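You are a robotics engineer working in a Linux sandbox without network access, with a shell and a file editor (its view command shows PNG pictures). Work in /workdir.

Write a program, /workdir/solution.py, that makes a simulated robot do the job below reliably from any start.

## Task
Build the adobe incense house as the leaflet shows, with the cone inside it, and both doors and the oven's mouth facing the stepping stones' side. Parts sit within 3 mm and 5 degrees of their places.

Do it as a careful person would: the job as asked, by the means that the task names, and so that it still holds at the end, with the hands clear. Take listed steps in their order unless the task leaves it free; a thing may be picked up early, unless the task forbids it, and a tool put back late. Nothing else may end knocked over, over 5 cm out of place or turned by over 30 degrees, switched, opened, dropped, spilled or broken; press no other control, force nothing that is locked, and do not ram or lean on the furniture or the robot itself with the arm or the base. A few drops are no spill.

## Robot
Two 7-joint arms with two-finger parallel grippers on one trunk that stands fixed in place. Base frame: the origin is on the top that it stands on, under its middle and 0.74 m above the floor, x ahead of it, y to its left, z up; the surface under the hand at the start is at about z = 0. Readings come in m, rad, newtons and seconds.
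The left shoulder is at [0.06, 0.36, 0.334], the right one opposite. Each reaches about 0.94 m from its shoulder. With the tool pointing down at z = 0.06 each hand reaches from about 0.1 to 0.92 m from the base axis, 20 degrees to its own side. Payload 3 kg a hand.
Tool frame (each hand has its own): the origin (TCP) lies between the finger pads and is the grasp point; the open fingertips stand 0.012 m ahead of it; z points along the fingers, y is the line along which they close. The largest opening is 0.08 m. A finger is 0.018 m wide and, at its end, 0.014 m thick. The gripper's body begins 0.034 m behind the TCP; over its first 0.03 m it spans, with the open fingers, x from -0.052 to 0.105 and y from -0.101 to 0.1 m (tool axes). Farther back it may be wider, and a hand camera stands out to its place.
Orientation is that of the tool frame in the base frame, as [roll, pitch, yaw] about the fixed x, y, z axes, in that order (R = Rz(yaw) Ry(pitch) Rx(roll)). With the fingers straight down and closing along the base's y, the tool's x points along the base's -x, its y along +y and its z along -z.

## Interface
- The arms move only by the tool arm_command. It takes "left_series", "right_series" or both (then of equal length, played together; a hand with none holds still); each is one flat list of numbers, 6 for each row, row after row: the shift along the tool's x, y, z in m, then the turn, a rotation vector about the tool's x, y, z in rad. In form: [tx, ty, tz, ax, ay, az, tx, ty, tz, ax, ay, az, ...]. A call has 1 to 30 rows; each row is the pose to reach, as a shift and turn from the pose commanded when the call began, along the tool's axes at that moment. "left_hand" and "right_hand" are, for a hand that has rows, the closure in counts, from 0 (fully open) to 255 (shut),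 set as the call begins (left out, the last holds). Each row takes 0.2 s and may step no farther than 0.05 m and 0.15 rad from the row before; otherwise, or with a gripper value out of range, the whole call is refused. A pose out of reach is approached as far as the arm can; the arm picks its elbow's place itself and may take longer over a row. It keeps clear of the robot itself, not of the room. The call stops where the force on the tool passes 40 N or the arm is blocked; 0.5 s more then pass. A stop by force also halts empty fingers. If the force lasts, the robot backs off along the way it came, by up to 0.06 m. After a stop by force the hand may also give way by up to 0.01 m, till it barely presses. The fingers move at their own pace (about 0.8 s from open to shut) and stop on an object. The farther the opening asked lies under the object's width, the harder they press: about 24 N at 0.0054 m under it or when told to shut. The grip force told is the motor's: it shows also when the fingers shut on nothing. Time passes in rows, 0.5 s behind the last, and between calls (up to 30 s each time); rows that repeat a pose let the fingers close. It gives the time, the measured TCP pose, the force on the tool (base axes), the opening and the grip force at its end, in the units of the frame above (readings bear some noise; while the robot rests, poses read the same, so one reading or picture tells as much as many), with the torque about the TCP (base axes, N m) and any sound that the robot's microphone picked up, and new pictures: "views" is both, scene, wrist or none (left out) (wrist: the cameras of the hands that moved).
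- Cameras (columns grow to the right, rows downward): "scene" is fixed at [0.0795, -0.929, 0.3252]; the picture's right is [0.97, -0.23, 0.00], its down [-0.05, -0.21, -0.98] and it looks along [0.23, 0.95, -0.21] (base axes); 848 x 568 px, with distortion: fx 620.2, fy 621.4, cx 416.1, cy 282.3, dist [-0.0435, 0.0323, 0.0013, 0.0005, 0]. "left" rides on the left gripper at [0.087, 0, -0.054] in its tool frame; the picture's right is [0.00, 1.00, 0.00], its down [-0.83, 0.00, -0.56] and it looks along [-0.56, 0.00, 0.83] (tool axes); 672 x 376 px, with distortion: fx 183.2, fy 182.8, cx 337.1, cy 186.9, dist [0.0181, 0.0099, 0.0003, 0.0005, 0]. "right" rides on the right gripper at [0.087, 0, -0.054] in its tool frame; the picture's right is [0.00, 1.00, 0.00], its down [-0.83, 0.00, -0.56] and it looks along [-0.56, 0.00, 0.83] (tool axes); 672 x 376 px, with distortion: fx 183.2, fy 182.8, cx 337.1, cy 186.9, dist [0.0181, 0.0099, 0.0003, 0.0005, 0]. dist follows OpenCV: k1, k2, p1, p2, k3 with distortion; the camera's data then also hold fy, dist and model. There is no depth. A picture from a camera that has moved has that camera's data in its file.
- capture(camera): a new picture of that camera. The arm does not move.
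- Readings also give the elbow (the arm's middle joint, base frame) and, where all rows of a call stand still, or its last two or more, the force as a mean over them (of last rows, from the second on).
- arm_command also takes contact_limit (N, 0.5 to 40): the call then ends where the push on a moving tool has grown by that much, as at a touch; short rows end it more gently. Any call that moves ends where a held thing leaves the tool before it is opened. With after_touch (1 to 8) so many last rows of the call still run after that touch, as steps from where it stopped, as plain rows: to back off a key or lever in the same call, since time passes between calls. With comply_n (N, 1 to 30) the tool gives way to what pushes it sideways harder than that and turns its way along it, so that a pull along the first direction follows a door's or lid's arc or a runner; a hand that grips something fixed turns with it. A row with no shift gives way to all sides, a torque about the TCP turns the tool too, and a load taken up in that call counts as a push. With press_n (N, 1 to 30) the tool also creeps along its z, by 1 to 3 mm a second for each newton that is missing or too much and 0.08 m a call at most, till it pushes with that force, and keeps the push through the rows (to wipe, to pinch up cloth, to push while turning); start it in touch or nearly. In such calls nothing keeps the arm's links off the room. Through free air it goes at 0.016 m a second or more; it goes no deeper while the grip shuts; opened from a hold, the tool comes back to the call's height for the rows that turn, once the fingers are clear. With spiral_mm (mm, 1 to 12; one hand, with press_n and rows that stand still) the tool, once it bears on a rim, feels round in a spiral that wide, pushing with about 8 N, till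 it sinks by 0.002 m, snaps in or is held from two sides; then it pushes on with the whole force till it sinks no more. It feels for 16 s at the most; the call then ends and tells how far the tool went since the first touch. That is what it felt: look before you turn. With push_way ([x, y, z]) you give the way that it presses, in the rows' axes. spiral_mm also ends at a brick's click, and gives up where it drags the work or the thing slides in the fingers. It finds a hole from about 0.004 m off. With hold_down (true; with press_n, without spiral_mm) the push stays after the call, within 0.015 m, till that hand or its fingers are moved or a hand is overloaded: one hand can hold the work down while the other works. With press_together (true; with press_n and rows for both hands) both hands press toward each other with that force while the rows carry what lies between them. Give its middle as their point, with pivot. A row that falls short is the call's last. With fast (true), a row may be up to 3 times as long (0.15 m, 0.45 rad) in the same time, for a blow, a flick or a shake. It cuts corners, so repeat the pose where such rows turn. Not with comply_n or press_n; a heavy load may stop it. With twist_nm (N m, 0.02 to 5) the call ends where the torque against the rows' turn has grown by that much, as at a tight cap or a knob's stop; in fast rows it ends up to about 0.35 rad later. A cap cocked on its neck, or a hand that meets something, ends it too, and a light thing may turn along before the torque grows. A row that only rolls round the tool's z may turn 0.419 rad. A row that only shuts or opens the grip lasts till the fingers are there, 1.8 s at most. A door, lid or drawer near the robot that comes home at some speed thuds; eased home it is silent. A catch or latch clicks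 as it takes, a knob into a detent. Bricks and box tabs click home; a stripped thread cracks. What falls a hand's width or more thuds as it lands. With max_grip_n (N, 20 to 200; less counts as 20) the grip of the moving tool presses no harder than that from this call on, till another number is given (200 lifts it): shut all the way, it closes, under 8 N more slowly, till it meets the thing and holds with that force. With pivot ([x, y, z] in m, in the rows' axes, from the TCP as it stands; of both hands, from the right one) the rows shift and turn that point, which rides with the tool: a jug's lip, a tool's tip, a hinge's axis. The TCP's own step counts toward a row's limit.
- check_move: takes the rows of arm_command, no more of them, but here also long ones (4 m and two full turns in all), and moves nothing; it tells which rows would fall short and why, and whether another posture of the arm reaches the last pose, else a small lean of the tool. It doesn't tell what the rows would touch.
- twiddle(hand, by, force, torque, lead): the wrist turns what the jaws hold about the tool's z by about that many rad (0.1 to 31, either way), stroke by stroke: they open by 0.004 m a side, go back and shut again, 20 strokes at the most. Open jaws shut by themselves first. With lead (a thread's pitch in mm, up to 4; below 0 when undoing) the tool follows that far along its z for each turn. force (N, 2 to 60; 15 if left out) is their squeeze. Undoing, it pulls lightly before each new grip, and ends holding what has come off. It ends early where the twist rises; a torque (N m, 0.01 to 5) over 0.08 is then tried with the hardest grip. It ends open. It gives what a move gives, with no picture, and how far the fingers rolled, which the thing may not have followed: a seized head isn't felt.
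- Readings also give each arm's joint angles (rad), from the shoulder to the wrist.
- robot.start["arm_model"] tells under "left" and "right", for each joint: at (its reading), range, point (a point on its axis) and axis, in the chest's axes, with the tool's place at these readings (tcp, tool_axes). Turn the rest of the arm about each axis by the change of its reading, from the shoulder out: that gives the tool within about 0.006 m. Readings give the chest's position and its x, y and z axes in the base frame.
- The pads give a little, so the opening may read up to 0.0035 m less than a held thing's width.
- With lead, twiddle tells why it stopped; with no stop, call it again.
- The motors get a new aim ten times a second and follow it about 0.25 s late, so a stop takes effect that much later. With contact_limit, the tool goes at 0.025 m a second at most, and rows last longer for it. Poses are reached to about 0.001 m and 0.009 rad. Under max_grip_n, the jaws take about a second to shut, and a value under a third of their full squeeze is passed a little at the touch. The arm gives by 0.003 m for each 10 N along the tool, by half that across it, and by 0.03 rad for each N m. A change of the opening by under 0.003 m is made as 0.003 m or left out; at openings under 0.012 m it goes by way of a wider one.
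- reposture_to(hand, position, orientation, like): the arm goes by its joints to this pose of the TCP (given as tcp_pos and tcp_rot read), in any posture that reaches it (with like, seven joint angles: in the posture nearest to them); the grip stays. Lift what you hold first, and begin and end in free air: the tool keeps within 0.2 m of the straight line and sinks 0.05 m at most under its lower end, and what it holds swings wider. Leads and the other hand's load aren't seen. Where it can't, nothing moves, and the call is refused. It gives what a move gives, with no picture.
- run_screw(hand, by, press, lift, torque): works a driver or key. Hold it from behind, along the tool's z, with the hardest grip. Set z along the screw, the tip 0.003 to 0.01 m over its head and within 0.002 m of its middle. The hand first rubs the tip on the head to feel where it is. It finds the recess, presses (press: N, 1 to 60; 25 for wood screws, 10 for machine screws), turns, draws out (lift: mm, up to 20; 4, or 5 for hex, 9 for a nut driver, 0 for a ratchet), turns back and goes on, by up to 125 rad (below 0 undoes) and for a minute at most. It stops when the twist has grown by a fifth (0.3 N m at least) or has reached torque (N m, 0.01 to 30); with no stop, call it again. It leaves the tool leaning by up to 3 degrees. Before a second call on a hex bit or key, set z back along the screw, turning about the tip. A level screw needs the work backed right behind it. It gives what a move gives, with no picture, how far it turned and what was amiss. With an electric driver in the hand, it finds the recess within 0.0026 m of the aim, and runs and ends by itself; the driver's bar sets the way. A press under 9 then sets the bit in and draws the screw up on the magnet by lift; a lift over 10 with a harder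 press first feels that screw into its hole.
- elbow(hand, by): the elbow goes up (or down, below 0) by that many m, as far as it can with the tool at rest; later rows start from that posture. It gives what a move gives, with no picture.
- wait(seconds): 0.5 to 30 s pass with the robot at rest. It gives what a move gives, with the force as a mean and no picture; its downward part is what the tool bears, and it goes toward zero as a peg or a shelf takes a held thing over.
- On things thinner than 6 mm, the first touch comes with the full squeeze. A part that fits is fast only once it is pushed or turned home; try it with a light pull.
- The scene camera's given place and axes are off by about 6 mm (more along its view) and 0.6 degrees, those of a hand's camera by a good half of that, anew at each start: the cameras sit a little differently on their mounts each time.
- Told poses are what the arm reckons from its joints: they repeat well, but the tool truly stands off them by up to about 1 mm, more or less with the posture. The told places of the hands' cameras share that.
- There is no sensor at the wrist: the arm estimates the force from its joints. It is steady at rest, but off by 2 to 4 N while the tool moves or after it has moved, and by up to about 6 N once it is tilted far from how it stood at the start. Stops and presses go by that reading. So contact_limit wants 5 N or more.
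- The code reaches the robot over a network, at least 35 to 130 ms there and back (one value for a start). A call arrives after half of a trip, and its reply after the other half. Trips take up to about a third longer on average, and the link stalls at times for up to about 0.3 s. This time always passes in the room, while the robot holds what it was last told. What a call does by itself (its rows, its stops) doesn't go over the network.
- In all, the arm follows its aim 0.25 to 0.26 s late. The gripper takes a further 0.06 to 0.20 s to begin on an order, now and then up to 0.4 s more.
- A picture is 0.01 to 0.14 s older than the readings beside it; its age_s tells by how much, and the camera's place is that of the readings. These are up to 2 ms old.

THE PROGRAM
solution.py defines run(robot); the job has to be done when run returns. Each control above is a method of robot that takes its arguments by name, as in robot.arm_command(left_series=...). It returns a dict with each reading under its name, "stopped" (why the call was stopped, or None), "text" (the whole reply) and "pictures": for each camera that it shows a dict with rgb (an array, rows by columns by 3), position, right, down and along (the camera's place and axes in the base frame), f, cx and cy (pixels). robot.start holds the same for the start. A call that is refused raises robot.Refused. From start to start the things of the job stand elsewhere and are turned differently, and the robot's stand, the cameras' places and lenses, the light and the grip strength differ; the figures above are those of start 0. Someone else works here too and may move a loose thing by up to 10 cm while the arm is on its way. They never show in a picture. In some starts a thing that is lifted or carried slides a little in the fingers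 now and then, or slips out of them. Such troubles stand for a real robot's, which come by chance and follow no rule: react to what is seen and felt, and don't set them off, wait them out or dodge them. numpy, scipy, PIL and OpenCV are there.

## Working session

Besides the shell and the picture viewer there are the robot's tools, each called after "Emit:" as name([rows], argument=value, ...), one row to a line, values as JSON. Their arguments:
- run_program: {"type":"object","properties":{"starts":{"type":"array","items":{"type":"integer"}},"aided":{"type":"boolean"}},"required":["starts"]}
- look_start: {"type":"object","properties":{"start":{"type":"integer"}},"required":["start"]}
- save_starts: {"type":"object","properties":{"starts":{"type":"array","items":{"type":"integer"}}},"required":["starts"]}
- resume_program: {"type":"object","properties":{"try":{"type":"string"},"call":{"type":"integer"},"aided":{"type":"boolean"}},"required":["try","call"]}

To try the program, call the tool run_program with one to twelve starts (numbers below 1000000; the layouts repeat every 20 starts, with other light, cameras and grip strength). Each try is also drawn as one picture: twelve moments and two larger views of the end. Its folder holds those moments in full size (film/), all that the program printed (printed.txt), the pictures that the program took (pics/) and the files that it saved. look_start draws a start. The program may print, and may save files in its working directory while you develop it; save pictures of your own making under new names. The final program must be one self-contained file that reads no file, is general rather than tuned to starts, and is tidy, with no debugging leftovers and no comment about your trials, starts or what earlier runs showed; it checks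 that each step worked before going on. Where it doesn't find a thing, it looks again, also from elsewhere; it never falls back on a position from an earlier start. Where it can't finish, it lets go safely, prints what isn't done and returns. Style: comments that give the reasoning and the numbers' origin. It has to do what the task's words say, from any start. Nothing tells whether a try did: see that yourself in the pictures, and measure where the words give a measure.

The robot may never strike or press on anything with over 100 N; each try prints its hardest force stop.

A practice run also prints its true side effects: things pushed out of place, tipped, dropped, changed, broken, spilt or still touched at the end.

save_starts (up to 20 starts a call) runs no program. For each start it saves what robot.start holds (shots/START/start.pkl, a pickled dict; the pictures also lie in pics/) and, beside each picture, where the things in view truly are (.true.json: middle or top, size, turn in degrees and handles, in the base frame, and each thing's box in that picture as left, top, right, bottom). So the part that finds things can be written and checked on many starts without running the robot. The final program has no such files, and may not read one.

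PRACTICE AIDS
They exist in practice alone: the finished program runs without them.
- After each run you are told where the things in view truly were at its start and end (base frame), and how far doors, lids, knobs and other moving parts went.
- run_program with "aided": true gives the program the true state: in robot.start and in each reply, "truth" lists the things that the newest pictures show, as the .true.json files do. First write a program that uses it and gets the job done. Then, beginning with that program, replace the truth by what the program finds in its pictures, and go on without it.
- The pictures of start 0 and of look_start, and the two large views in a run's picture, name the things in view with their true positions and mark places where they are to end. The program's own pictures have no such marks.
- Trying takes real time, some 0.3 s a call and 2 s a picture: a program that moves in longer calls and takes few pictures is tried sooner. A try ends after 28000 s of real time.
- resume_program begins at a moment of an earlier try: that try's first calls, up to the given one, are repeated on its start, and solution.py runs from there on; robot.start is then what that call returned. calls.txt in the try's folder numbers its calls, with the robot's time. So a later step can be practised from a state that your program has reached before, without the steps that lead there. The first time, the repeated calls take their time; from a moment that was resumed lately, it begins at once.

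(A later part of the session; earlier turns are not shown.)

```bash
cd /workdir && cut -c1-230 runs/013_start5/log.txt
```

```text
     posture left [-0.648, -0.091, -0.106, 2.103, -0.012, 1.131, 0.25]
     posture right [-0.724, -0.094, -0.031, 2.105, -0.009, 1.127, 0.244]
left 15 [-0.007, -0.323, 0.578, 2.899, 0.346, 0.543, 0.017] [0.0258, 0.315, 0.656] -0 [[4.712, -2.618]]
left 30 [-0.045, -0.333, 0.625, 2.897, 0.377, 0.55, 0.26] [0.0219, 0.31, 0.6551] -0 [[4.887, -2.269]]
left 45 [-0.11, -0.347, 0.702, 2.894, 0.431, 0.56, 0.482] [0.0181, 0.302, 0.653] -0 [[4.538, -2.094]]
left 60 [-0.15, -0.361, 0.749, 2.892, 0.466, 0.569, 0.724] [0.0142, 0.296, 0.651] 0 [[5.411, -1.745]]
left 75 [-0.19, -0.374, 0.796, 2.889, 0.499, 0.578, 0.958] [0.0111, 0.2913, 0.649] -0 [[5.061, -1.571]]
left 90 [-0.232, -0.391, 0.852, 2.887, 0.534, 0.581, 1.21] [0.0061, 0.2829, 0.6472] 0 [[5.934, -1.222]]
left 105 [-0.272, -0.4, 0.892, 2.88, 0.574, 0.6, 1.431] [0.0049, 0.2779, 0.6451] -0 [[5.585, -1.047]]
left 120 [-0.314, -0.421, 0.944, 2.876, 0.607, 0.616, 1.67] [-0.0002, 0.27, 0.6419] -0 [[6.283, -0.698]]
left 135 [-0.372, -0.454, 1.011, 2.869, 0.667, 0.642, 1.895] [-0.007, 0.2592, 0.637] 0 [[6.109, -0.524]]
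left 150 [-0.525, -0.595, 1.196, 2.85, 0.885, 0.747, 2.0] [-0.0331, 0.2169, 0.6129] -0 [[6.283, -0.175]]
left 165 [-0.7, -0.984, 1.389, 2.803, 1.192, 1.077, 2.07] [-0.083, 0.1341, 0.521] 0 [[6.283, 0.0]]
left 180 [-0.75, -1.244, 1.433, 2.787, 1.328, 1.312, 2.07] [-0.101, 0.0991, 0.4458] -11 ["row 2 (row 2: the arm would meet the robot's body; short by 0.0 m and 0.105 rad)", [6.283, 0.0]]
back [-0.422, -0.92, 0.841, 2.698, 0.674, 1.25, -0.569]
     posture left [-0.791, -0.093, 0.03, 2.107, 0.007, 1.126, 0.239]
left -15 [0.072, -0.309, 0.485, 2.902, 0.286, 0.532, -0.456] [0.031, 0.3241, 0.657] 0 [[3.491, -3.142]]
left -30 [0.12, -0.305, 0.429, 2.906, 0.255, 0.529, -0.707] [0.033, 0.329, 0.658] -0 [[3.84, -3.316]]
left -45 [0.161, -0.302, 0.386, 2.904, 0.213, 0.527, -0.927] [0.0351, 0.333, 0.658] 0 [[2.967, -3.665]]
left -60 [0.209, -0.297, 0.326, 2.909, 0.194, 0.52, -1.18] [0.0369, 0.3379, 0.6591] 0 [[3.316, -3.84]]
left -75 [0.251, -0.293, 0.281, 2.908, 0.152, 0.52, -1.414] [0.0391, 0.3419, 0.659] -0 [[2.443, -4.189]]
left -90 [0.297, -0.288, 0.223, 2.904, 0.131, 0.525, -1.663] [0.0418, 0.3461, 0.6599] -0 [[2.793, -4.363]]
left -105 [0.304, -0.286, 0.215, 2.904, 0.124, 0.525, -1.918] [0.043, 0.347, 0.6599] 0 [[1.92, -4.712]]
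left -120 [0.349, -0.286, 0.164, 2.911, 0.096, 0.511, -2.161] [0.0449, 0.3511, 0.6598] -0 [[2.269, -4.887]]
left -135 [0.389, -0.286, 0.12, 2.913, 0.058, 0.51, -2.388] [0.0469, 0.3551, 0.6602] 0 [[1.396, -5.236]]
left -150 [0.438, -0.284, 0.059, 2.908, 0.038, 0.52, -2.653] [0.049, 0.36, 0.6601] -0 [[1.745, -5.411]]
left -165 [0.48, -0.283, 0.01, 2.908, 0.01, 0.52, -2.89] [0.051, 0.3631, 0.6601] -0 [[0.873, -5.76]]
left -180 [0.518, -0.283, -0.031, 2.911, -0.03, 0.511, -3.117] [0.053, 0.3671, 0.6601] 0 [[1.222, -5.934]]
left -195 [0.567, -0.284, -0.093, 2.911, -0.045, 0.51, -3.374] [0.056, 0.372, 0.6602] 0 [[0.349, -6.283]]
left -210 [0.607, -0.284, -0.133, 2.906, -0.082, 0.524, -3.602] [0.0581, 0.375, 0.6597] 0 [[0.698, -6.283]]
left -225 [1.073, -0.342, -0.684, 2.894, -0.414, 0.555, -3.641] [0.084, 0.425, 0.6529] -0 [[0.524, -6.283]]
left -240 [1.449, -0.525, -1.127, 2.855, -0.784, 0.696, -3.646] [0.1181, 0.4959, 0.625] -0 [[0.175, -6.283]]
left -255 [1.677, -0.977, -1.386, 2.805, -1.187, 1.072, -3.643] [0.1681, 0.6033, 0.5232] -0 [[0.0, -6.283]]
left -270 [1.801, -1.716, -1.464, 2.773, -1.527, 1.745, -3.646] [0.2119, 0.647, 0.297] 7 ['row 3 (row 3: joint 2, 7 at its end (1 is at the shoulder); short by 0.002 m and 0.122 rad)', [0.0, -5.76]]
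back [1.374, -0.902, -0.82, 2.704, -0.654, 1.229, 0.546]
     posture left [-0.698, -0.093, -0.056, 2.103, -0.009, 1.131, 0.251]
right 15 [0.075, -0.307, 0.48, 2.897, 0.271, 0.538, -0.454] [0.0319, -0.3241, 0.6571] 0 [[3.142, -3.491]]
right 30 [0.126, -0.304, 0.426, 2.904, 0.253, 0.529, -0.693] [0.0329, -0.3291, 0.6581] -0 [[3.316, -3.84]]
right 45 [0.169, -0.302, 0.375, 2.909, 0.215, 0.52, -0.934] [0.0341, -0.334, 0.6589] 0 [[3.665, -2.967]]
right 60 [0.215, -0.293, 0.319, 2.904, 0.187, 0.524, -1.18] [0.0379, -0.338, 0.659] 0 [[3.84, -3.316]]
right 75 [0.218, -0.293, 0.314, 2.906, 0.178, 0.525, -1.435] [0.038, -0.3391, 0.659] -0 [[4.189, -2.443]]
right 90 [0.264, -0.291, 0.264, 2.904, 0.147, 0.525, -1.676] [0.0409, -0.3429, 0.66] 0 [[4.363, -2.793]]
right 105 [0.311, -0.291, 0.209, 2.911, 0.127, 0.517, -1.918] [0.042, -0.3479, 0.66] -0 [[4.712, -1.92]]
right 120 [0.349, -0.286, 0.164, 2.908, 0.086, 0.518, -2.154] [0.045, -0.351, 0.6599] 0 [[4.887, -2.269]]
right 135 [0.393, -0.283, 0.115, 2.908, 0.056, 0.517, -2.389] [0.0482, -0.3549, 0.6598] -0 [[5.236, -1.396]]
right 150 [0.44, -0.286, 0.058, 2.911, 0.037, 0.511, -2.642] [0.049, -0.3601, 0.6599] -0 [[5.411, -1.745]]
right 165 [0.48, -0.283, 0.012, 2.908, -0.002, 0.52, -2.88] [0.0521, -0.363, 0.6611] 0 [[5.76, -0.873]]
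right 180 [0.529, -0.284, -0.047, 2.911, -0.014, 0.515, -3.133] [0.0541, -0.3681, 0.6599] -0 [[5.934, -1.222]]
right 195 [0.569, -0.283, -0.093, 2.906, -0.052, 0.522, -3.37] [0.056, -0.3722, 0.6599] 0 [[6.283, -0.349]]
right 210 [0.611, -0.286, -0.14, 2.911, -0.082, 0.51, -3.602] [0.0579, -0.3761, 0.66] -0 [[6.283, -0.698]]
right 225 [1.068, -0.346, -0.679, 2.897, -0.415, 0.553, -3.643] [0.0831, -0.4261, 0.6531] 0 [[6.283, -0.524]]
right 240 [1.443, -0.524, -1.121, 2.857, -0.78, 0.695, -3.641] [0.118, -0.4951, 0.626] -0 [[6.283, -0.175]]
right 255 [1.684, -0.979, -1.388, 2.801, -1.187, 1.077, -3.643] [0.1691, -0.6031, 0.5232] 0 [[6.283, 0.0]]
right 270 [1.796, -1.719, -1.464, 2.775, -1.524, 1.747, -3.644] [0.2101, -0.6479, 0.2962] -8 ['row 3 (row 3: joint 2, 7 at its end (1 is at the shoulder); short by 0.002 m and 0.122 rad)', [5.76, 0.0]]
back [1.367, -0.897, -0.815, 2.705, -0.651, 1.227, 0.545]
     posture right [-0.703, -0.094, -0.052, 2.108, -0.009, 1.124, 0.244]
right -15 [-0.016, -0.326, 0.59, 2.899, 0.349, 0.545, 0.024] [0.024, -0.314, 0.6551] -0 [[2.618, -4.014]]
right -30 [-0.052, -0.335, 0.634, 2.897, 0.38, 0.55, 0.257] [0.0211, -0.3088, 0.654] 0 [[2.269, -4.887]]
right -45 [-0.091, -0.344, 0.679, 2.896, 0.412, 0.555, 0.496] [0.0189, -0.304, 0.653] 0 [[2.094, -4.538]]
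right -60 [-0.159, -0.361, 0.759, 2.89, 0.468, 0.569, 0.724] [0.014, -0.295, 0.651] -0 [[1.745, -5.411]]
right -75 [-0.195, -0.375, 0.805, 2.887, 0.503, 0.581, 0.96] [0.0099, -0.2889, 0.6491] 0 [[1.571, -5.061]]
right -90 [-0.241, -0.386, 0.855, 2.883, 0.538, 0.586, 1.203] [0.008, -0.283, 0.6471] -0 [[1.222, -5.934]]
right -105 [-0.276, -0.405, 0.902, 2.88, 0.576, 0.6, 1.429] [0.0031, -0.2768, 0.6451] 0 [[1.047, -5.585]]
right -120 [-0.316, -0.428, 0.946, 2.878, 0.616, 0.618, 1.663] [-0.002, -0.2689, 0.642] 0 [[0.698, -6.283]]
right -135 [-0.374, -0.454, 1.014, 2.869, 0.674, 0.639, 1.885] [-0.0069, -0.2588, 0.6371] 0 [[0.524, -6.109]]
right -150 [-0.529, -0.6, 1.196, 2.848, 0.883, 0.752, 2.007] [-0.0339, -0.2161, 0.612] -0 [[0.175, -6.283]]
right -165 [-0.696, -0.967, 1.388, 2.805, 1.183, 1.063, 2.075] [-0.0812, -0.1359, 0.526] 0 [[0.0, -6.283]]
right -180 [-0.756, -1.26, 1.436, 2.784, 1.333, 1.326, 2.072] [-0.0999, -0.0961, 0.441] 11 ["row 2 (row 2: the arm would meet the robot's body; short by 0.0 m and 0.105 rad)", [0.0, -6.283]]
back [-0.429, -0.93, 0.841, 2.7, 0.686, 1.257, -0.578]
     posture right [-0.742, -0.094, -0.016, 2.108, -0.003, 1.122, 0.246]
```

```bash
cd /workdir && ls -la . src dev runs | head -120 && wc -l src/* && cat build.py
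```

```text
.:
total 144
drwxr-xr-x  9 agent agent  4096 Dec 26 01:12 .
drwxr-xr-x 22 root  root   4096 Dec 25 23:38 ..
drwx------  3 agent agent  4096 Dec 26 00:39 .config
-rw-r--r--  1 agent agent   416 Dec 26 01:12 build.py
drwxr-xr-x  3 agent agent  4096 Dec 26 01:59 dev
drwxr-xr-x  2 agent agent  4096 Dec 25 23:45 pics
drwxr-xr-x 36 agent agent  4096 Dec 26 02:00 runs
drwxr-xr-x 22 agent agent  4096 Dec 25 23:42 shots
-rw-r--r--  1 agent agent 94819 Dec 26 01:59 solution.py
drwxr-xr-x  2 agent agent  4096 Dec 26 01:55 src
drwxr-xr-x  3 agent agent  4096 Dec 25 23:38 start0
-rw-r--r--  1 agent agent   537 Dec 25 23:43 tr.py

dev:
total 10660
drwxr-xr-x 3 agent agent     4096 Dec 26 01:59 .
drwxr-xr-x 9 agent agent     4096 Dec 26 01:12 ..
-rw-r--r-- 1 agent agent    68315 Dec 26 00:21 cache.pkl
-rw-r--r-- 1 agent agent 10576903 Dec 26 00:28 col.pkl
-rw-r--r-- 1 agent agent     1142 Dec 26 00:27 col.py
-rw-r--r-- 1 agent agent      895 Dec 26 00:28 col2.py
-rw-r--r-- 1 agent agent     4654 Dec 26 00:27 dl.py
-rw-r--r-- 1 agent agent     1040 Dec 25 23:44 e1.py
-rw-r--r-- 1 agent agent      502 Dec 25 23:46 e2.py
-rw-r--r-- 1 agent agent     1927 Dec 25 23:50 e3.py
-rw-r--r-- 1 agent agent     1209 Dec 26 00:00 e4.py
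-rw-r--r-- 1 agent agent     4464 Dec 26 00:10 e5.py
-rw-r--r-- 1 agent agent     2774 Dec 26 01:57 hook.py
-rw-r--r-- 1 agent agent    61105 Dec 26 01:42 layouts.pkl
-rw-r--r-- 1 agent agent      381 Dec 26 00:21 mkcache.py
-rw-r--r-- 1 agent agent     1034 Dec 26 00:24 pfit.pkl
-rw-r--r-- 1 agent agent     1159 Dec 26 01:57 plan_dry.py
-rw-r--r-- 1 agent agent     3829 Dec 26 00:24 pshapes.py
-rw-r--r-- 1 agent agent      887 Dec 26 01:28 rl.py
-rw-r--r-- 1 agent agent     3028 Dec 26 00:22 sfit.py
drwxr-xr-x 2 agent agent     4096 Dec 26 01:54 src_v1
-rw-r--r-- 1 agent agent     1643 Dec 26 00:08 t1.py
-rw-r--r-- 1 agent agent     1831 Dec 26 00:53 t10.py
-rw-r--r-- 1 agent agent      457 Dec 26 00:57 t11.py
-rw-r--r-- 1 agent agent     1385 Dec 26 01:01 t12.py
-rw-r--r-- 1 agent agent      486 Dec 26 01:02 t13.py
-rw-r--r-- 1 agent agent      633 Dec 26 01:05 t14.py
-rw-r--r-- 1 agent agent      616 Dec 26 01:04 t15.py
-rw-r--r-- 1 agent agent     1069 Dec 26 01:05 t16.py
-rw-r--r-- 1 agent agent      689 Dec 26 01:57 t17.py
-rw-r--r-- 1 agent agent      154 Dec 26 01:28 t18.py
-rw-r--r-- 1 agent agent     1118 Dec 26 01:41 t19.py
-rw-r--r-- 1 agent agent      838 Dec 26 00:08 t2.py
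-rw-r--r-- 1 agent agent     1139 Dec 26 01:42 t20.py
-rw-r--r-- 1 agent agent     1059 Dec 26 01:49 t21.py
-rw-r--r-- 1 agent agent      696 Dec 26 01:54 t22.py
-rw-r--r-- 1 agent agent     1314 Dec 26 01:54 t23.py
-rw-r--r-- 1 agent agent      400 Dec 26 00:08 t3.py
-rw-r--r-- 1 agent agent      764 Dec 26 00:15 t4.py
-rw-r--r-- 1 agent agent      187 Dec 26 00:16 t5.py
-rw-r--r-- 1 agent agent      698 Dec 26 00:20 t6.py
-rw-r--r-- 1 agent agent     2412 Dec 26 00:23 t7.py
-rw-r--r-- 1 agent agent      995 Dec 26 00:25 t8.py
-rw-r--r-- 1 agent agent      576 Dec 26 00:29 t9.py
-rw-r--r-- 1 agent agent     1422 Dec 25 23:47 vlib.py
-rw-r--r-- 1 agent agent     2118 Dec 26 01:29 x1.py
-rw-r--r-- 1 agent agent     1599 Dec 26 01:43 x2.py
-rw-r--r-- 1 agent agent     1029 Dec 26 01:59 x3.py
-rw-r--r-- 1 agent agent     1503 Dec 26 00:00 xarm.py
-rw-r--r-- 1 agent agent     1576 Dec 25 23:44 xlib.py
-rw-r--r-- 1 agent agent     2929 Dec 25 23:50 xlib2.py

runs:
total 144
drwxr-xr-x 36 agent agent 4096 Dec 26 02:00 .
drwxr-xr-x  9 agent agent 4096 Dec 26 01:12 ..
drwxr-xr-x  3 agent agent 4096 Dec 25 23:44 002_start3
drwxr-xr-x  4 agent agent 4096 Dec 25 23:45 003_start3
drwxr-xr-x  4 agent agent 4096 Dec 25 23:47 004_start0
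drwxr-xr-x  4 agent agent 4096 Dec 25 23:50 005_start1
drwxr-xr-x  4 agent agent 4096 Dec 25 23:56 006_start1
drwxr-xr-x  4 agent agent 4096 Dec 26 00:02 007_start13
drwxr-xr-x  4 agent agent 4096 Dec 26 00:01 007_start14
drwxr-xr-x  4 agent agent 4096 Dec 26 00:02 007_start2
drwxr-xr-x  4 agent agent 4096 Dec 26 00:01 007_start7
drwxr-xr-x  4 agent agent 4096 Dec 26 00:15 008_start0
drwxr-xr-x  4 agent agent 4096 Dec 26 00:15 008_start10
drwxr-xr-x  4 agent agent 4096 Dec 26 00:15 008_start4
drwxr-xr-x  4 agent agent 4096 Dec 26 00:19 009_start21
drwxr-xr-x  4 agent agent 4096 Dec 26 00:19 009_start23
drwxr-xr-x  4 agent agent 4096 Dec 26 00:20 009_start25
drwxr-xr-x  4 agent agent 4096 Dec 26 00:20 009_start26
drwxr-xr-x  4 agent agent 4096 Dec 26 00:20 009_start28
drwxr-xr-x  4 agent agent 4096 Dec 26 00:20 009_start29
drwxr-xr-x  4 agent agent 4096 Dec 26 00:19 009_start31
drwxr-xr-x  4 agent agent 4096 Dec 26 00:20 009_start32
drwxr-xr-x  4 agent agent 4096 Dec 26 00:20 009_start35
drwxr-xr-x  4 agent agent 4096 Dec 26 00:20 009_start36
drwxr-xr-x  4 agent agent 4096 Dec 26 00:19 009_start37
drwxr-xr-x  4 agent agent 4096 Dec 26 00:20 009_start38
drwxr-xr-x  4 agent agent 4096 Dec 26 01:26 010_start1
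drwxr-xr-x  4 agent agent 4096 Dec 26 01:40 011_start0
drwxr-xr-x  4 agent agent 4096 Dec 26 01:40 011_start1
drwxr-xr-x  4 agent agent 4096 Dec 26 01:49 012_start0
drwxr-xr-x  4 agent agent 4096 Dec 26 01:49 012_start1
drwxr-xr-x  4 agent agent 4096 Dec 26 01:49 012_start2
drwxr-xr-x  4 agent agent 4096 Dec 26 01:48 012_start4
drwxr-xr-x  4 agent agent 4096 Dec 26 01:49 012_start5
drwxr-xr-x  4 agent agent 4096 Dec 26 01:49 012_start6
drwxr-xr-x  4 agent agent 4096 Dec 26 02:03 013_start5

src:
total 112
drwxr-xr-x 2 agent agent  4096 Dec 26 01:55 .
drwxr-xr-x 9 agent agent  4096 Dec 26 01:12 ..
-rw-r--r-- 1 agent agent  1202 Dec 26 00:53 a_head.py
-rw-r--r-- 1 agent agent  5462 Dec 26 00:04 b_solids.py
-rw-r--r-- 1 agent agent  7436 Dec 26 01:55 c_shapes.py
-rw-r--r-- 1 agent agent 15297 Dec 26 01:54 d_view.py
-rw-r--r-- 1 agent agent 10590 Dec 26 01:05 e_find.py
-rw-r--r-- 1 agent agent  7879 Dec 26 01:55 f_arm.py
-rw-r--r-- 1 agent agent 13275 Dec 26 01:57 g_plan.py
   52 src/a_head.py
  127 src/b_solids.py
  127 src/c_shapes.py
  284 src/d_view.py
  185 src/e_find.py
  167 src/f_arm.py
  236 src/g_plan.py
  212 src/h_world.py
  389 src/i_job.py
 1779 total
import glob,sys
src=''.join(open(f).read() for f in sorted(glob.glob('/workdir/src/*.py')))
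if 'final' in sys.argv:
    src=''.join(l for l in src.splitlines(True) if not l.rstrip().endswith('# DEV'))
else:
    src+=open('/workdir/dev/hook.py').read()
    for f in sys.argv[1:]: src+=open(f).read()
compile(src,'solution.py','exec'); open('/workdir/solution.py','w').write(src); print(len(src.splitlines()),'lines')
```

```bash
cd /workdir && cat src/a_head.py src/b_solids.py src/c_shapes.py
```

```text
import itertools

import cv2
import numpy as np
from scipy import fft, ndimage
from scipy.spatial import ConvexHull
from scipy.spatial.transform import Rotation

MM = 0.001
DEG = np.pi / 180
SIDE = {"left": 1, "right": -1}


# ----------------------------------------------------------------------------
# Poses (4 x 4 matrices, metres)
# ----------------------------------------------------------------------------

def pose(shift=(0, 0, 0), turn=(0, 0, 0)):
    matrix = np.eye(4)
    matrix[:3, :3] = Rotation.from_rotvec(np.array(turn, float)).as_matrix()
    matrix[:3, 3] = shift
    return matrix


def flat_pose(x, y, yaw=0.0, z=0.0):
    return pose((x, y, z), (0, 0, yaw))


def inverse(matrix):
    return np.linalg.inv(matrix)


def apply(matrix, points):
    return np.asarray(points) @ matrix[:3, :3].T + matrix[:3, 3]


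def yaw_of(matrix):
    return np.arctan2(matrix[1, 0] - matrix[0, 1], matrix[0, 0] + matrix[1, 1])


def tilt_of(matrix):
    return np.arccos(np.clip(matrix[2, 2], -1, 1))


def wrap(angle, period=2 * np.pi):
    return (angle + period / 2) % period - period / 2


def unit(vectors):
    return vectors / (np.linalg.norm(vectors, axis=-1, keepdims=True) + 1e-12)


# ----------------------------------------------------------------------------
# Solids. Every shape is a union of convex pieces, which makes outlines, sight
# lines and clearances simple plane tests.
# ----------------------------------------------------------------------------

class Piece:
    """The convex hull of some points (given in mm), in one colour."""

    def __init__(self, points, colour):
        self.points = np.asarray(points, float) * MM
        self.colour = colour
        hull = ConvexHull(self.points)
        self.faces = hull.equations
        self.planes = np.unique(hull.equations.round(6), axis=0)
        face, corner = np.nonzero(hull.neighbors > np.arange(len(hull.neighbors))[:, None])
        self.edge_faces = np.c_[face, hull.neighbors[face, corner]]
        self.edge_ends = np.c_[hull.simplices[face, (corner + 1) % 3],
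                               hull.simplices[face, (corner + 2) % 3]]
        self.centre = self.points.mean(0)
        self.radius = np.linalg.norm(self.points - self.centre, axis=1).max()

    def hit(self, eye, rays):
        """Distance along each unit ray to the piece, inf for a miss."""
        depth = np.full(len(rays), np.inf)
        to_centre = self.centre - eye
        near = to_centre @ to_centre - (rays @ to_centre) ** 2 < self.radius ** 2
        if near.any():
            slope = rays[near] @ self.planes[:, :3].T
            slope[slope == 0] = 1e-12
            reach = -(self.planes[:, :3] @ eye + self.planes[:, 3]) / slope
            enter = np.where(slope < 0, reach, 0).max(1)
            leave = np.where(slope > 0, reach, np.inf).min(1)
            depth[near] = np.where(enter < leave, enter, np.inf)
        return depth

    def outline(self, eye):
        """Edges between faces that look toward the eye and faces that look away."""
        lit = self.faces[:, :3] @ eye + self.faces[:, 3] > 0
        ends = self.edge_ends[lit[self.edge_faces[:, 0]] != lit[self.edge_faces[:, 1]]]
        start, end = self.points[ends[:, 0]], self.points[ends[:, 1]]
        outward = unit(np.cross(end - start, start - eye))
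        return start, end, outward * np.sign((outward * (start - self.centre)).sum(1))[:, None]


class Mark:
    """The rim of a hole or a patch: a line (mm) on a surface of the given colour.

    Seen from outside, the hole or patch lies to the left of the line."""

    def __init__(self, line, facing, colour):
        line = np.asarray(line, float) * MM
        self.start, self.end, self.colour = line[:-1], line[1:], colour
        self.facing = np.broadcast_to(facing, line.shape)[:-1]

    def outline(self, eye):
        # Under 12 degrees a rim is too foreshortened to be measured.
        seen = (unit(eye - self.start) * self.facing).sum(1) > 0.2
        start, end = self.start[seen], self.end[seen]
        return start, end, unit(np.cross(self.facing[seen], end - start))


def block(xs, ys, zs, colour, rounding=0.0):
    low, high = np.array([xs, ys, zs], float).T
    ball = unit(np.array([d for d in itertools.product((0, 1), repeat=3) if any(d)], float))
    points = []
    for signs in itertools.product((-1, 1), repeat=3):
        corner = (low + high) / 2 + np.array(signs) * ((high - low) / 2 - rounding)
        points.append(corner + ball * signs * rounding)
    return Piece(np.vstack(points), colour)


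def circle(x, y, z, radius, sides=32):
    angles = np.linspace(0, 2 * np.pi, sides + 1)
    return np.c_[x + radius * np.cos(angles), y + radius * np.sin(angles), np.full(sides + 1, z)]


def rectangle(x, y, z, length, width):
    corners = [(-1, -1), (1, -1), (1, 1), (-1, 1), (-1, -1)]
    return np.array([(x + a * length / 2, y + b * width / 2, z) for a, b in corners])


def turned(profile, colour, x=0.0, y=0.0, sides=32):
    """A body of revolution from (radius, height) pairs."""
    return Piece(np.vstack([circle(x, y, z, r, sides) for r, z in profile]), colour)


class Shape:
    def __init__(self, pieces, marks=()):
        self.pieces, self.marks = list(pieces), list(marks)
        self.points = np.vstack([piece.points for piece in self.pieces])
        self.low, self.high = self.points.min(0), self.points.max(0)
        self.centre = (self.low + self.high) / 2
        self.radius = np.linalg.norm(self.points - self.centre, axis=1).max()


class Thing:
    """A shape at a pose in the base frame."""

    def __init__(self, name, shape, at):
        self.name, self.shape, self.at = name, shape, at

    @property
    def centre(self):
        return apply(self.at, self.shape.centre)

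    def moved(self, at):
        return Thing(self.name, self.shape, at)


def cast(things, eye, rays):
    """For each ray the distance to the first thing, that thing's index and its colour there."""
    depth = np.full(len(rays), np.inf)
    index = np.full(len(rays), -1)
    colour = np.full(len(rays), "", object)
    for number, thing in enumerate(things):
        to_centre = thing.centre - eye
        near = np.nonzero(to_centre @ to_centre - (rays @ to_centre) ** 2 < thing.shape.radius ** 2)[0]
        if not len(near):
            continue
        own_eye, own_rays = apply(inverse(thing.at), eye), rays[near] @ thing.at[:3, :3]
        for piece in thing.shape.pieces:
            reach = piece.hit(own_eye, own_rays)
            first = reach < depth[near]
            depth[near[first]], index[near[first]], colour[near[first]] = reach[first], number, piece.colour
    return depth, index, colour


# ----------------------------------------------------------------------------
# The kit. Sizes (mm) are measured on the parts. Each part's frame has its origin under
# its middle and its axes as they lie in the finished house: x along the plinth toward
# the oven's end, -y toward the stepping stones.
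# ----------------------------------------------------------------------------

UP = (0, 0, 1)
HOUSE_AT, OVEN_AT, CACTUS_AT = (-36, 14), (66, -30), (68, 34)
STONES = [(-60.5, -37), (-52, -49), (-35, -55.7), (-17, -54.7), (1.5, -51.7), (19.5, -53.7)]
BLOCK_AT, SPIGOT_AT = (-18, 0), (27, 4)


def rod(start, end, radius, colour):
    ball = np.vstack([circle(0, 0, radius * np.sin(a), radius * np.cos(a), 12) for a in np.linspace(-1.3, 1.3, 6)])
    return Piece(np.vstack([ball + start, ball + end]), colour)


def teal_panel(xs, zs, y):
    """A painted door or window, standing 1 mm out of a front face."""
    rim = [(xs[a], y - 1, zs[b]) for a, b in ((0, 0), (1, 0), (1, 1), (0, 1), (0, 0))]
    return block(xs, (y - 1, y + 1), zs, "teal"), Mark(rim, (0, -1, 0), "adobe")


def make_plinth():
    x, y = HOUSE_AT
    rims = [rectangle(x, y - 33, 14, 71.6, 11.6), rectangle(x, y + 33, 14, 51.6, 11.6),
            rectangle(x - 51, y, 14, 11.6, 31.6), rectangle(x + 51, y, 14, 11.6, 31.6),
            circle(x, y, 14, 16.8), circle(*OVEN_AT, 14, 21.8), circle(*CACTUS_AT, 14, 13.8)]
    stones = [turned([(6, 13), (6, 14.3)], "tile", *at, sides=12) for at in STONES]
    return Shape([block((-105, 105), (-68, 68), (0, 14), "sand", 1.5)] + stones,
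                 [Mark(rim, UP, "sand") for rim in rims])


def make_long_wall(half_tab, panels=()):
    """A wall on a 6 mm tab, with three notches for the beams."""
    pieces = [block((-56, 56), (-5, 5), (6, 47), "adobe", 1.8), block((-half_tab, half_tab), (-5, 5), (0, 12), "adobe", 0.5)]
    pieces += [block(xs, (-5, 5), (36, 66.7), "adobe", 1.8) for xs in ((-56, -31.8), (-20.5, -5.7), (5.7, 20.5), (31.8, 56))]
    return Shape(pieces + [piece for piece, _ in panels], [rim for _, rim in panels])


def make_room():
    panels = [teal_panel((-13.3, -2.5), (1.5, 20.5), -18), teal_panel((5, 13.7), (11.5, 19.7), -18)]
    return Shape([block((-21, 21), (-18, 18), (0, 32.5), "adobe", 1.7)] + [piece for piece, _ in panels],
                 [rim for _, rim in panels])


def make_oven():
    def radius(z):
        return 20.9 * np.sqrt(1 - (np.maximum(z - 17, 0) / 23.1) ** 2)

    heights = np.r_[0, 17 + 23.1 * np.sin(np.linspace(0, 1.5, 9))]
    arch = np.linspace(0, np.pi, 13)
    x, z = np.r_[7.3, 7.3 * np.cos(arch), -7.3], np.r_[10, 17.5 + 7.3 * np.sin(arch), 10]
    rim = np.c_[x, -np.sqrt(radius(z) ** 2 - x ** 2), z]
    # From above the lit sill shows through the foot of the mouth; only the top is always black.
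    dark = Piece([(a, -radius(c) * depth, c) for a, c in ((-6, 18), (6, 18), (-3.5, 23.5), (3.5, 23.5))
                  for depth in (0.85, 1.005)], "soot")
    return Shape([turned(list(zip(radius(heights), heights)), "cream"), dark], [Mark(rim, unit(rim * (1, 1, 0)), "cream")])


def make_cactus():
    pieces = [turned([(12.2, 0), (12.9, 1), (12.9, 20.4)], "tile"), rod((0, 0, 15), (0, 0, 62.3), 6.5, "green")]
    for x, elbow, top in ((12.8, 43.3, 55.4), (-12.8, 36.3, 48.2)):
        pieces += [rod((0, 0, elbow), (x, 0, elbow), 3.7, "green"), rod((x, 0, elbow), (x, 0, top), 3.7, "green")]
    return Shape(pieces)


SHAPES = {
    "plinth": make_plinth(),
    "holder": Shape([turned([(15.1, 0), (16.1, 1), (16.1, 14.8), (15.1, 15.8)], "blue")],
                    [Mark(circle(0, 0, 15.8, 8.4), UP, "blue")]),
    "cone": Shape([turned([(7.3, 0), (7.3, 17.3), (1.3, 32)], "char")]),
    "door wall": make_long_wall(35, [teal_panel((-33, -10.5), (8.5, 42), -5), teal_panel((14.5, 34), (20.5, 39.7), -5)]),
    "plain wall": make_long_wall(25),
    "short wall": Shape([block((-27, 27), (-5, 5), (6, 66.7), "adobe", 1.8), block((-15, 15), (-5, 5), (0, 12), "adobe", 0.5)]),
    "beam": Shape([block((-52, 52), (-5, 5), (0, 10), "timber", (1.2, 2.6, 2.6))]),
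    "roof": Shape([block((-45, 45), (-27, 27), (0, 6.6), "tile", 1.8), block((-27, -9), (-9, 9), (3, 20.6), "tile", 1.2),
                   turned([(6, 3), (6, 14.7), (5, 15.7)], "tile", *SPIGOT_AT)],
                  [Mark(circle(*SPIGOT_AT, 15.7, 3), UP, "tile")]),
    "room": make_room(),
    "chimney": Shape([turned([(9.8, 0), (10.5, 1), (11.1, 12.2), (9.7, 19.8)], "cream"),
                      turned([(9.7, 19.8), (10.2, 23), (10.7, 26)], "cream")], [Mark(circle(0, 0, 26, 6.8), UP, "cream")]),
    "oven": make_oven(),
    "cactus": make_cactus(),
    # What the walls and the beams dry on.
    "rack": Shape([block((-69.7, 69.7), (-64, 64), (0, 15.3), "sand", 0.8)]),
    "board": Shape([block((-42, 42), (-55, 55), (0, 6), "sand", 0.5)]
                   + [block((x - 5, x + 5), (-55, 55), (0, 14), "sand", 0.5) for x in (-30, 30)]),
    # The tall things near the kit: leaflets on their stands, and a neighbouring kit's steel tube.
    "leaflet": Shape([Piece([(x, y, z) for y in (-210, 210) for x, z in ((0, 0), (135, 265), (193, 0))], "cream")]),
    "barrel": Shape([turned([(25.5, 0), (25.5, 16), (18, 21)], "steel", sides=16),
                     turned([(18, 0), (18, 100)], "steel", sides=16),
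                     turned([(14, 90), (14, 100.05)], "bore", sides=16)],
                    [Mark(circle(0, 0, 100, 14.5), UP, "steel")]),
}

# The hand in the tool frame: the data sheet's outline, divided up as the cameras show it.
FINGER = Shape([block((-9.3, 9.3), (0, 14.3), (-8, 12), "hand"),
                Piece([(x, y, z) for x in (-10.5, 10.5) for y, z in ((6, -8), (15, -8), (27, -34), (14, -34))], "hand"),
                block((-10.5, 10.5), (0, 27), (-36, -27), "hand")])
PALM = Shape([block((-31, 31), (-101, 101), (-105, -34), "hand", 6)])
FITTINGS = Shape([block((-52, -25), (-22, 22), (-90, -42), "hand"), block((72, 110), (-16, 16), (-88, -48), "hand"),
                  block((25, 80), (-12, 12), (-110, -62), "hand"),
                  turned([(50, -105), (62, -130), (62, -300)], "hand", sides=12)])
# Three corners of a finger's dark pad, as the hand's own camera sees them.
PAD_CORNERS = np.array([(8.8, 9.3, 8.7), (8.8, 9.4, -5.4), (-8.8, 8.4, -6.25)])

SHOULDER = {hand: np.array([0.06, 0.36 * side]) for hand, side in SIDE.items()}
ARM_FOOT = Shape([turned([(74, 0), (70, 60), (58, 140)], "robot", sides=16), turned([(60, 0), (62, 400)], "robot", sides=16),
                  Piece([(x, y * s, z) for s in (-1, 1) for x, y, z in ((0, 74, 0), (-130, 95, 0), (-130, 50, 90), (0, 55, 110))], "robot")])
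MAST = Thing("robot", Shape([Piece(np.vstack([circle(0, 0, 0, 36, 12), circle(-90, 0, 400, 36, 12)]), "robot")]), np.eye(4))
BODY = [MAST] + [Thing("robot", ARM_FOOT, flat_pose(*at)) for at in SHOULDER.values()]
# The controller keeps a hand about 30 mm off the arms' feet and shoulders.
ARM_SPACE = Shape([turned([(92, 0), (92, 160)], "robot", sides=24), turned([(92, 160), (118, 260), (118, 400)], "robot", sides=16)])
KEEP_OUT = [MAST] + [Thing("robot", ARM_SPACE, flat_pose(*at)) for at in SHOULDER.values()]


def hand_things(tool, opening):
    """The palm and the two fingers."""
    return [Thing("hand", PALM, tool), Thing("hand", FINGER, tool @ flat_pose(0, opening / 2)),
            Thing("hand", FINGER, tool @ flat_pose(0, -opening / 2, np.pi))]


def make(kind, at):
    return Thing(kind, SHAPES[kind], at)
```

```bash
cd /workdir && cat src/f_arm.py
```

```text
# ----------------------------------------------------------------------------
# The arms
# ----------------------------------------------------------------------------

class Trouble(Exception):
    """A step did not go as planned; the message tells what was seen or felt."""


FINGERS_DOWN = np.diag([-1.0, 1.0, -1.0, 1.0])
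FULL_OPENING = 0.08
RISE = np.array([0, 0, 1.0, 0, 0, 0])


def stance(x, y, z, heading=0.0, pitch=0.0, roll=0.0):
    """A pose of the tool. With no pitch or roll the fingers point straight down.

    The heading is the way the hand's camera looks, and counts whole turns of the wrist.
    Pitch swings the fingers that way, roll swings them along their closing line."""
    return np.array([x, y, z, heading, pitch, roll], float)


def tool_at(at):
    return pose(at[:3], Rotation.from_euler("ZYX", at[3:] * (1, -1, 1)).as_rotvec()) @ FINGERS_DOWN


def stance_of(tool, near):
    """The stance of a tool pose, with the heading that lies nearest to `near`."""
    axes = tool @ FINGERS_DOWN
    heading = near + wrap(np.arctan2(axes[1, 0], axes[0, 0]) - near)
    return stance(*tool[:3, 3], heading, np.arcsin(np.clip(axes[2, 0], -1, 1)), np.arctan2(axes[2, 1], axes[2, 2]))


def raised(at, height, lean=0.0):
    """The stance brought up to a height, along a line that leans as pitched fingers would."""
    back = -np.tan(lean)
    return at + max(height - at[2], 0) * stance(back * np.cos(at[3]), back * np.sin(at[3]), 1)


def steps_along(start, waypoints, step, turn, holds=0):
    """Stances along straight legs, no more than `step` and `turn` apart, repeated at corners and at the end."""
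    found = []
    for end, following in zip(waypoints, list(waypoints[1:]) + [waypoints[-1]]):
        change = end - start
        count = int(max(np.linalg.norm(change[:3]) / step, np.linalg.norm(change[3:]) / turn)) + 1
        found += [start + change * number / count for number in range(1, count + 1)]
        if unit(change[:3]) @ unit((following - end)[:3]) < 0.8:
            found += [end] * holds
        start = end
    return found


class Arm:
    """Every move is reckoned from the measured pose, which takes out the arm's steady error."""

    def __init__(self, robot, hand):
        self.robot, self.hand, self.side = robot, hand, SIDE[hand]
        self.reply = robot.start
        self.mount = Mount(robot.start, hand)
        # Out of the other arm's way, and 80 mm above the leaflets.
        self.home = stance(0.44, 0.72 * self.side, 0.36, 1.0 * self.side)

    @property
    def tool(self):
        return tool_pose(self.reply, self.hand)

    @property
    def opening(self):
        return self.reply[self.hand + "_grip_width"]

    @property
    def stance(self):
        return self.stance_for(self.tool)

    def easiest_heading(self, point):
        """The wrist turns about 135 degrees either way from here."""
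        x, y = point[:2] - SHOULDER[self.hand]
        return np.arctan2(y, x) + self.side * 33 * DEG

    def stance_for(self, tool):
        return stance_of(tool, self.easiest_heading(tool[:2, 3] - 0.207 * tool[:2, 2]))

    def strain(self, at):
        """A rough cost of how near a stance lies to the ends of the joints' ranges; infinite beyond them."""
        heading, pitch, roll = at[3:]
        # By the arm's model the last joint lies 0.207 m behind the fingers and 0.088 m beside the wrist,
        # which can be 0.21 to 0.72 m from the shoulder; a swivelled elbow gains a little more.
        fingers = np.array([np.sin(pitch) * np.cos(heading), np.sin(pitch) * np.sin(heading), -np.cos(pitch)])
        joint = at[:3] - 0.207 * fingers
        twist = abs(heading - self.easiest_heading(joint))
        joint -= (*SHOULDER[self.hand], 0.334)
        outward = joint * (1, 1, 0)
        reach = np.linalg.norm(joint - 0.088 * unit(outward - fingers * (fingers @ outward)))
        if not 0.15 < reach < 0.7 or twist > 140 * DEG or abs(roll) > 15 * DEG or abs(pitch) > 62 * DEG:
            return np.inf
        return (max(0.28 - reach, 0) / 0.02 + max(reach - 0.55, 0) / 0.05 + max(twist - 95 * DEG, 0) / (12 * DEG)
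                + twist / (360 * DEG) + abs(pitch) / (12 * DEG))

    def series(self, stances):
        here = inverse(self.tool)
        changes = [here @ tool_at(at) for at in stances]
        rows = [np.r_[change[:3, 3], Rotation.from_matrix(change[:3, :3]).as_rotvec()] for change in changes]
        return {self.hand + "_series": np.concatenate(rows).tolist()}

    def can_follow(self, waypoints):
        rows = steps_along(self.stance, waypoints, 0.3, 1.2)
        try:
            reply = self.robot.check_move(**self.series(rows))
        except self.robot.Refused as refusal:
            print(f"The {self.hand} arm's way cannot be checked: {refusal}")
            return False
        if self.hand + " hand would fall short" in reply: show_check(self.hand, rows, reply)  # DEV
        return self.hand + " hand would fall short" not in reply

    def play(self, rows, **options):
        """Run through the rows; gives the reason if the arm stopped on the way."""
        for first in range(0, len(rows), 30):
            part = rows[first:first + 30]
            self.reply = self.robot.arm_command(**self.series(part), **options)
            if self.reply["stopped"]:
                return self.reply["stopped"]
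            miss = stance_of(self.tool, part[-1][3]) - part[-1]
            if np.linalg.norm(miss[:3]) > 7 * MM or np.linalg.norm(miss[3:]) > 0.035:
                print("short", show(part[-1]), show(self.stance), self.reply["text"])  # DEV
                raise Trouble(f"the {self.hand} arm fell short of its aim")
        return None

    def go(self, *waypoints, step=0.04):
        """Through free air. The arm runs a row late, so corners are held for two more rows."""
        stopped = self.play(steps_along(self.stance, waypoints, step, 0.11, 2))
        if stopped:
            raise Trouble(f"the {self.hand} arm stopped: {stopped}")

    def trim(self, at):
        """Close in on a stance. The joints stick and slip, so half a millimetre is the best to hope for."""
        for _ in range(3):
            miss = self.stance - at
            print("     trim", show(miss))  # DEV
            if np.linalg.norm(miss[:2]) < 0.5 * MM and abs(miss[2]) < 0.7 * MM and np.linalg.norm(miss[3:]) < 0.4 * DEG:
                break
            self.go(at)

    def feel(self, at, step):
        """Move with care, `step` to a row; tells whether the hand met something on the way."""
        # 7 N is just above the error of the arm's force reading.
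        stopped = self.play(steps_along(self.stance, [at], step, 0.05, 1), contact_limit=7)
        print("     feel", show(self.stance - at), stopped, self.reply[self.hand + "_wrist_force"], self.opening)  # DEV
        return bool(stopped)

    def grip(self, opening):
        closure = int(round(255 * (1 - opening / FULL_OPENING)))
        self.reply = self.robot.arm_command(**{self.hand + "_series": [0.0] * 6, self.hand + "_hand": closure})

    def look(self):
        self.reply = self.robot.wait(seconds=0.5)
        return View({**self.reply, "pictures": self.robot.capture(camera=self.hand)["pictures"]}, self.hand, self.mount)

    def settle_home(self):
        """Go to the home pose by the joints, which also puts a wandering elbow back upright."""
        angles = Rotation.from_matrix(tool_at(self.home)[:3, :3]).as_euler("xyz")
        try:
            self.reply = self.robot.reposture_to(hand=self.hand, position=self.home[:3].tolist(), orientation=angles.tolist(),
                                                 like=[-0.76, -0.09, 0.0, 2.1, 0.0, 1.13, 0.24])
        except self.robot.Refused as refusal:
            print(f"The {self.hand} arm keeps its posture: {refusal}")
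        print("     posture", self.hand, self.reply[self.hand + "_joint angles"])  # DEV
```

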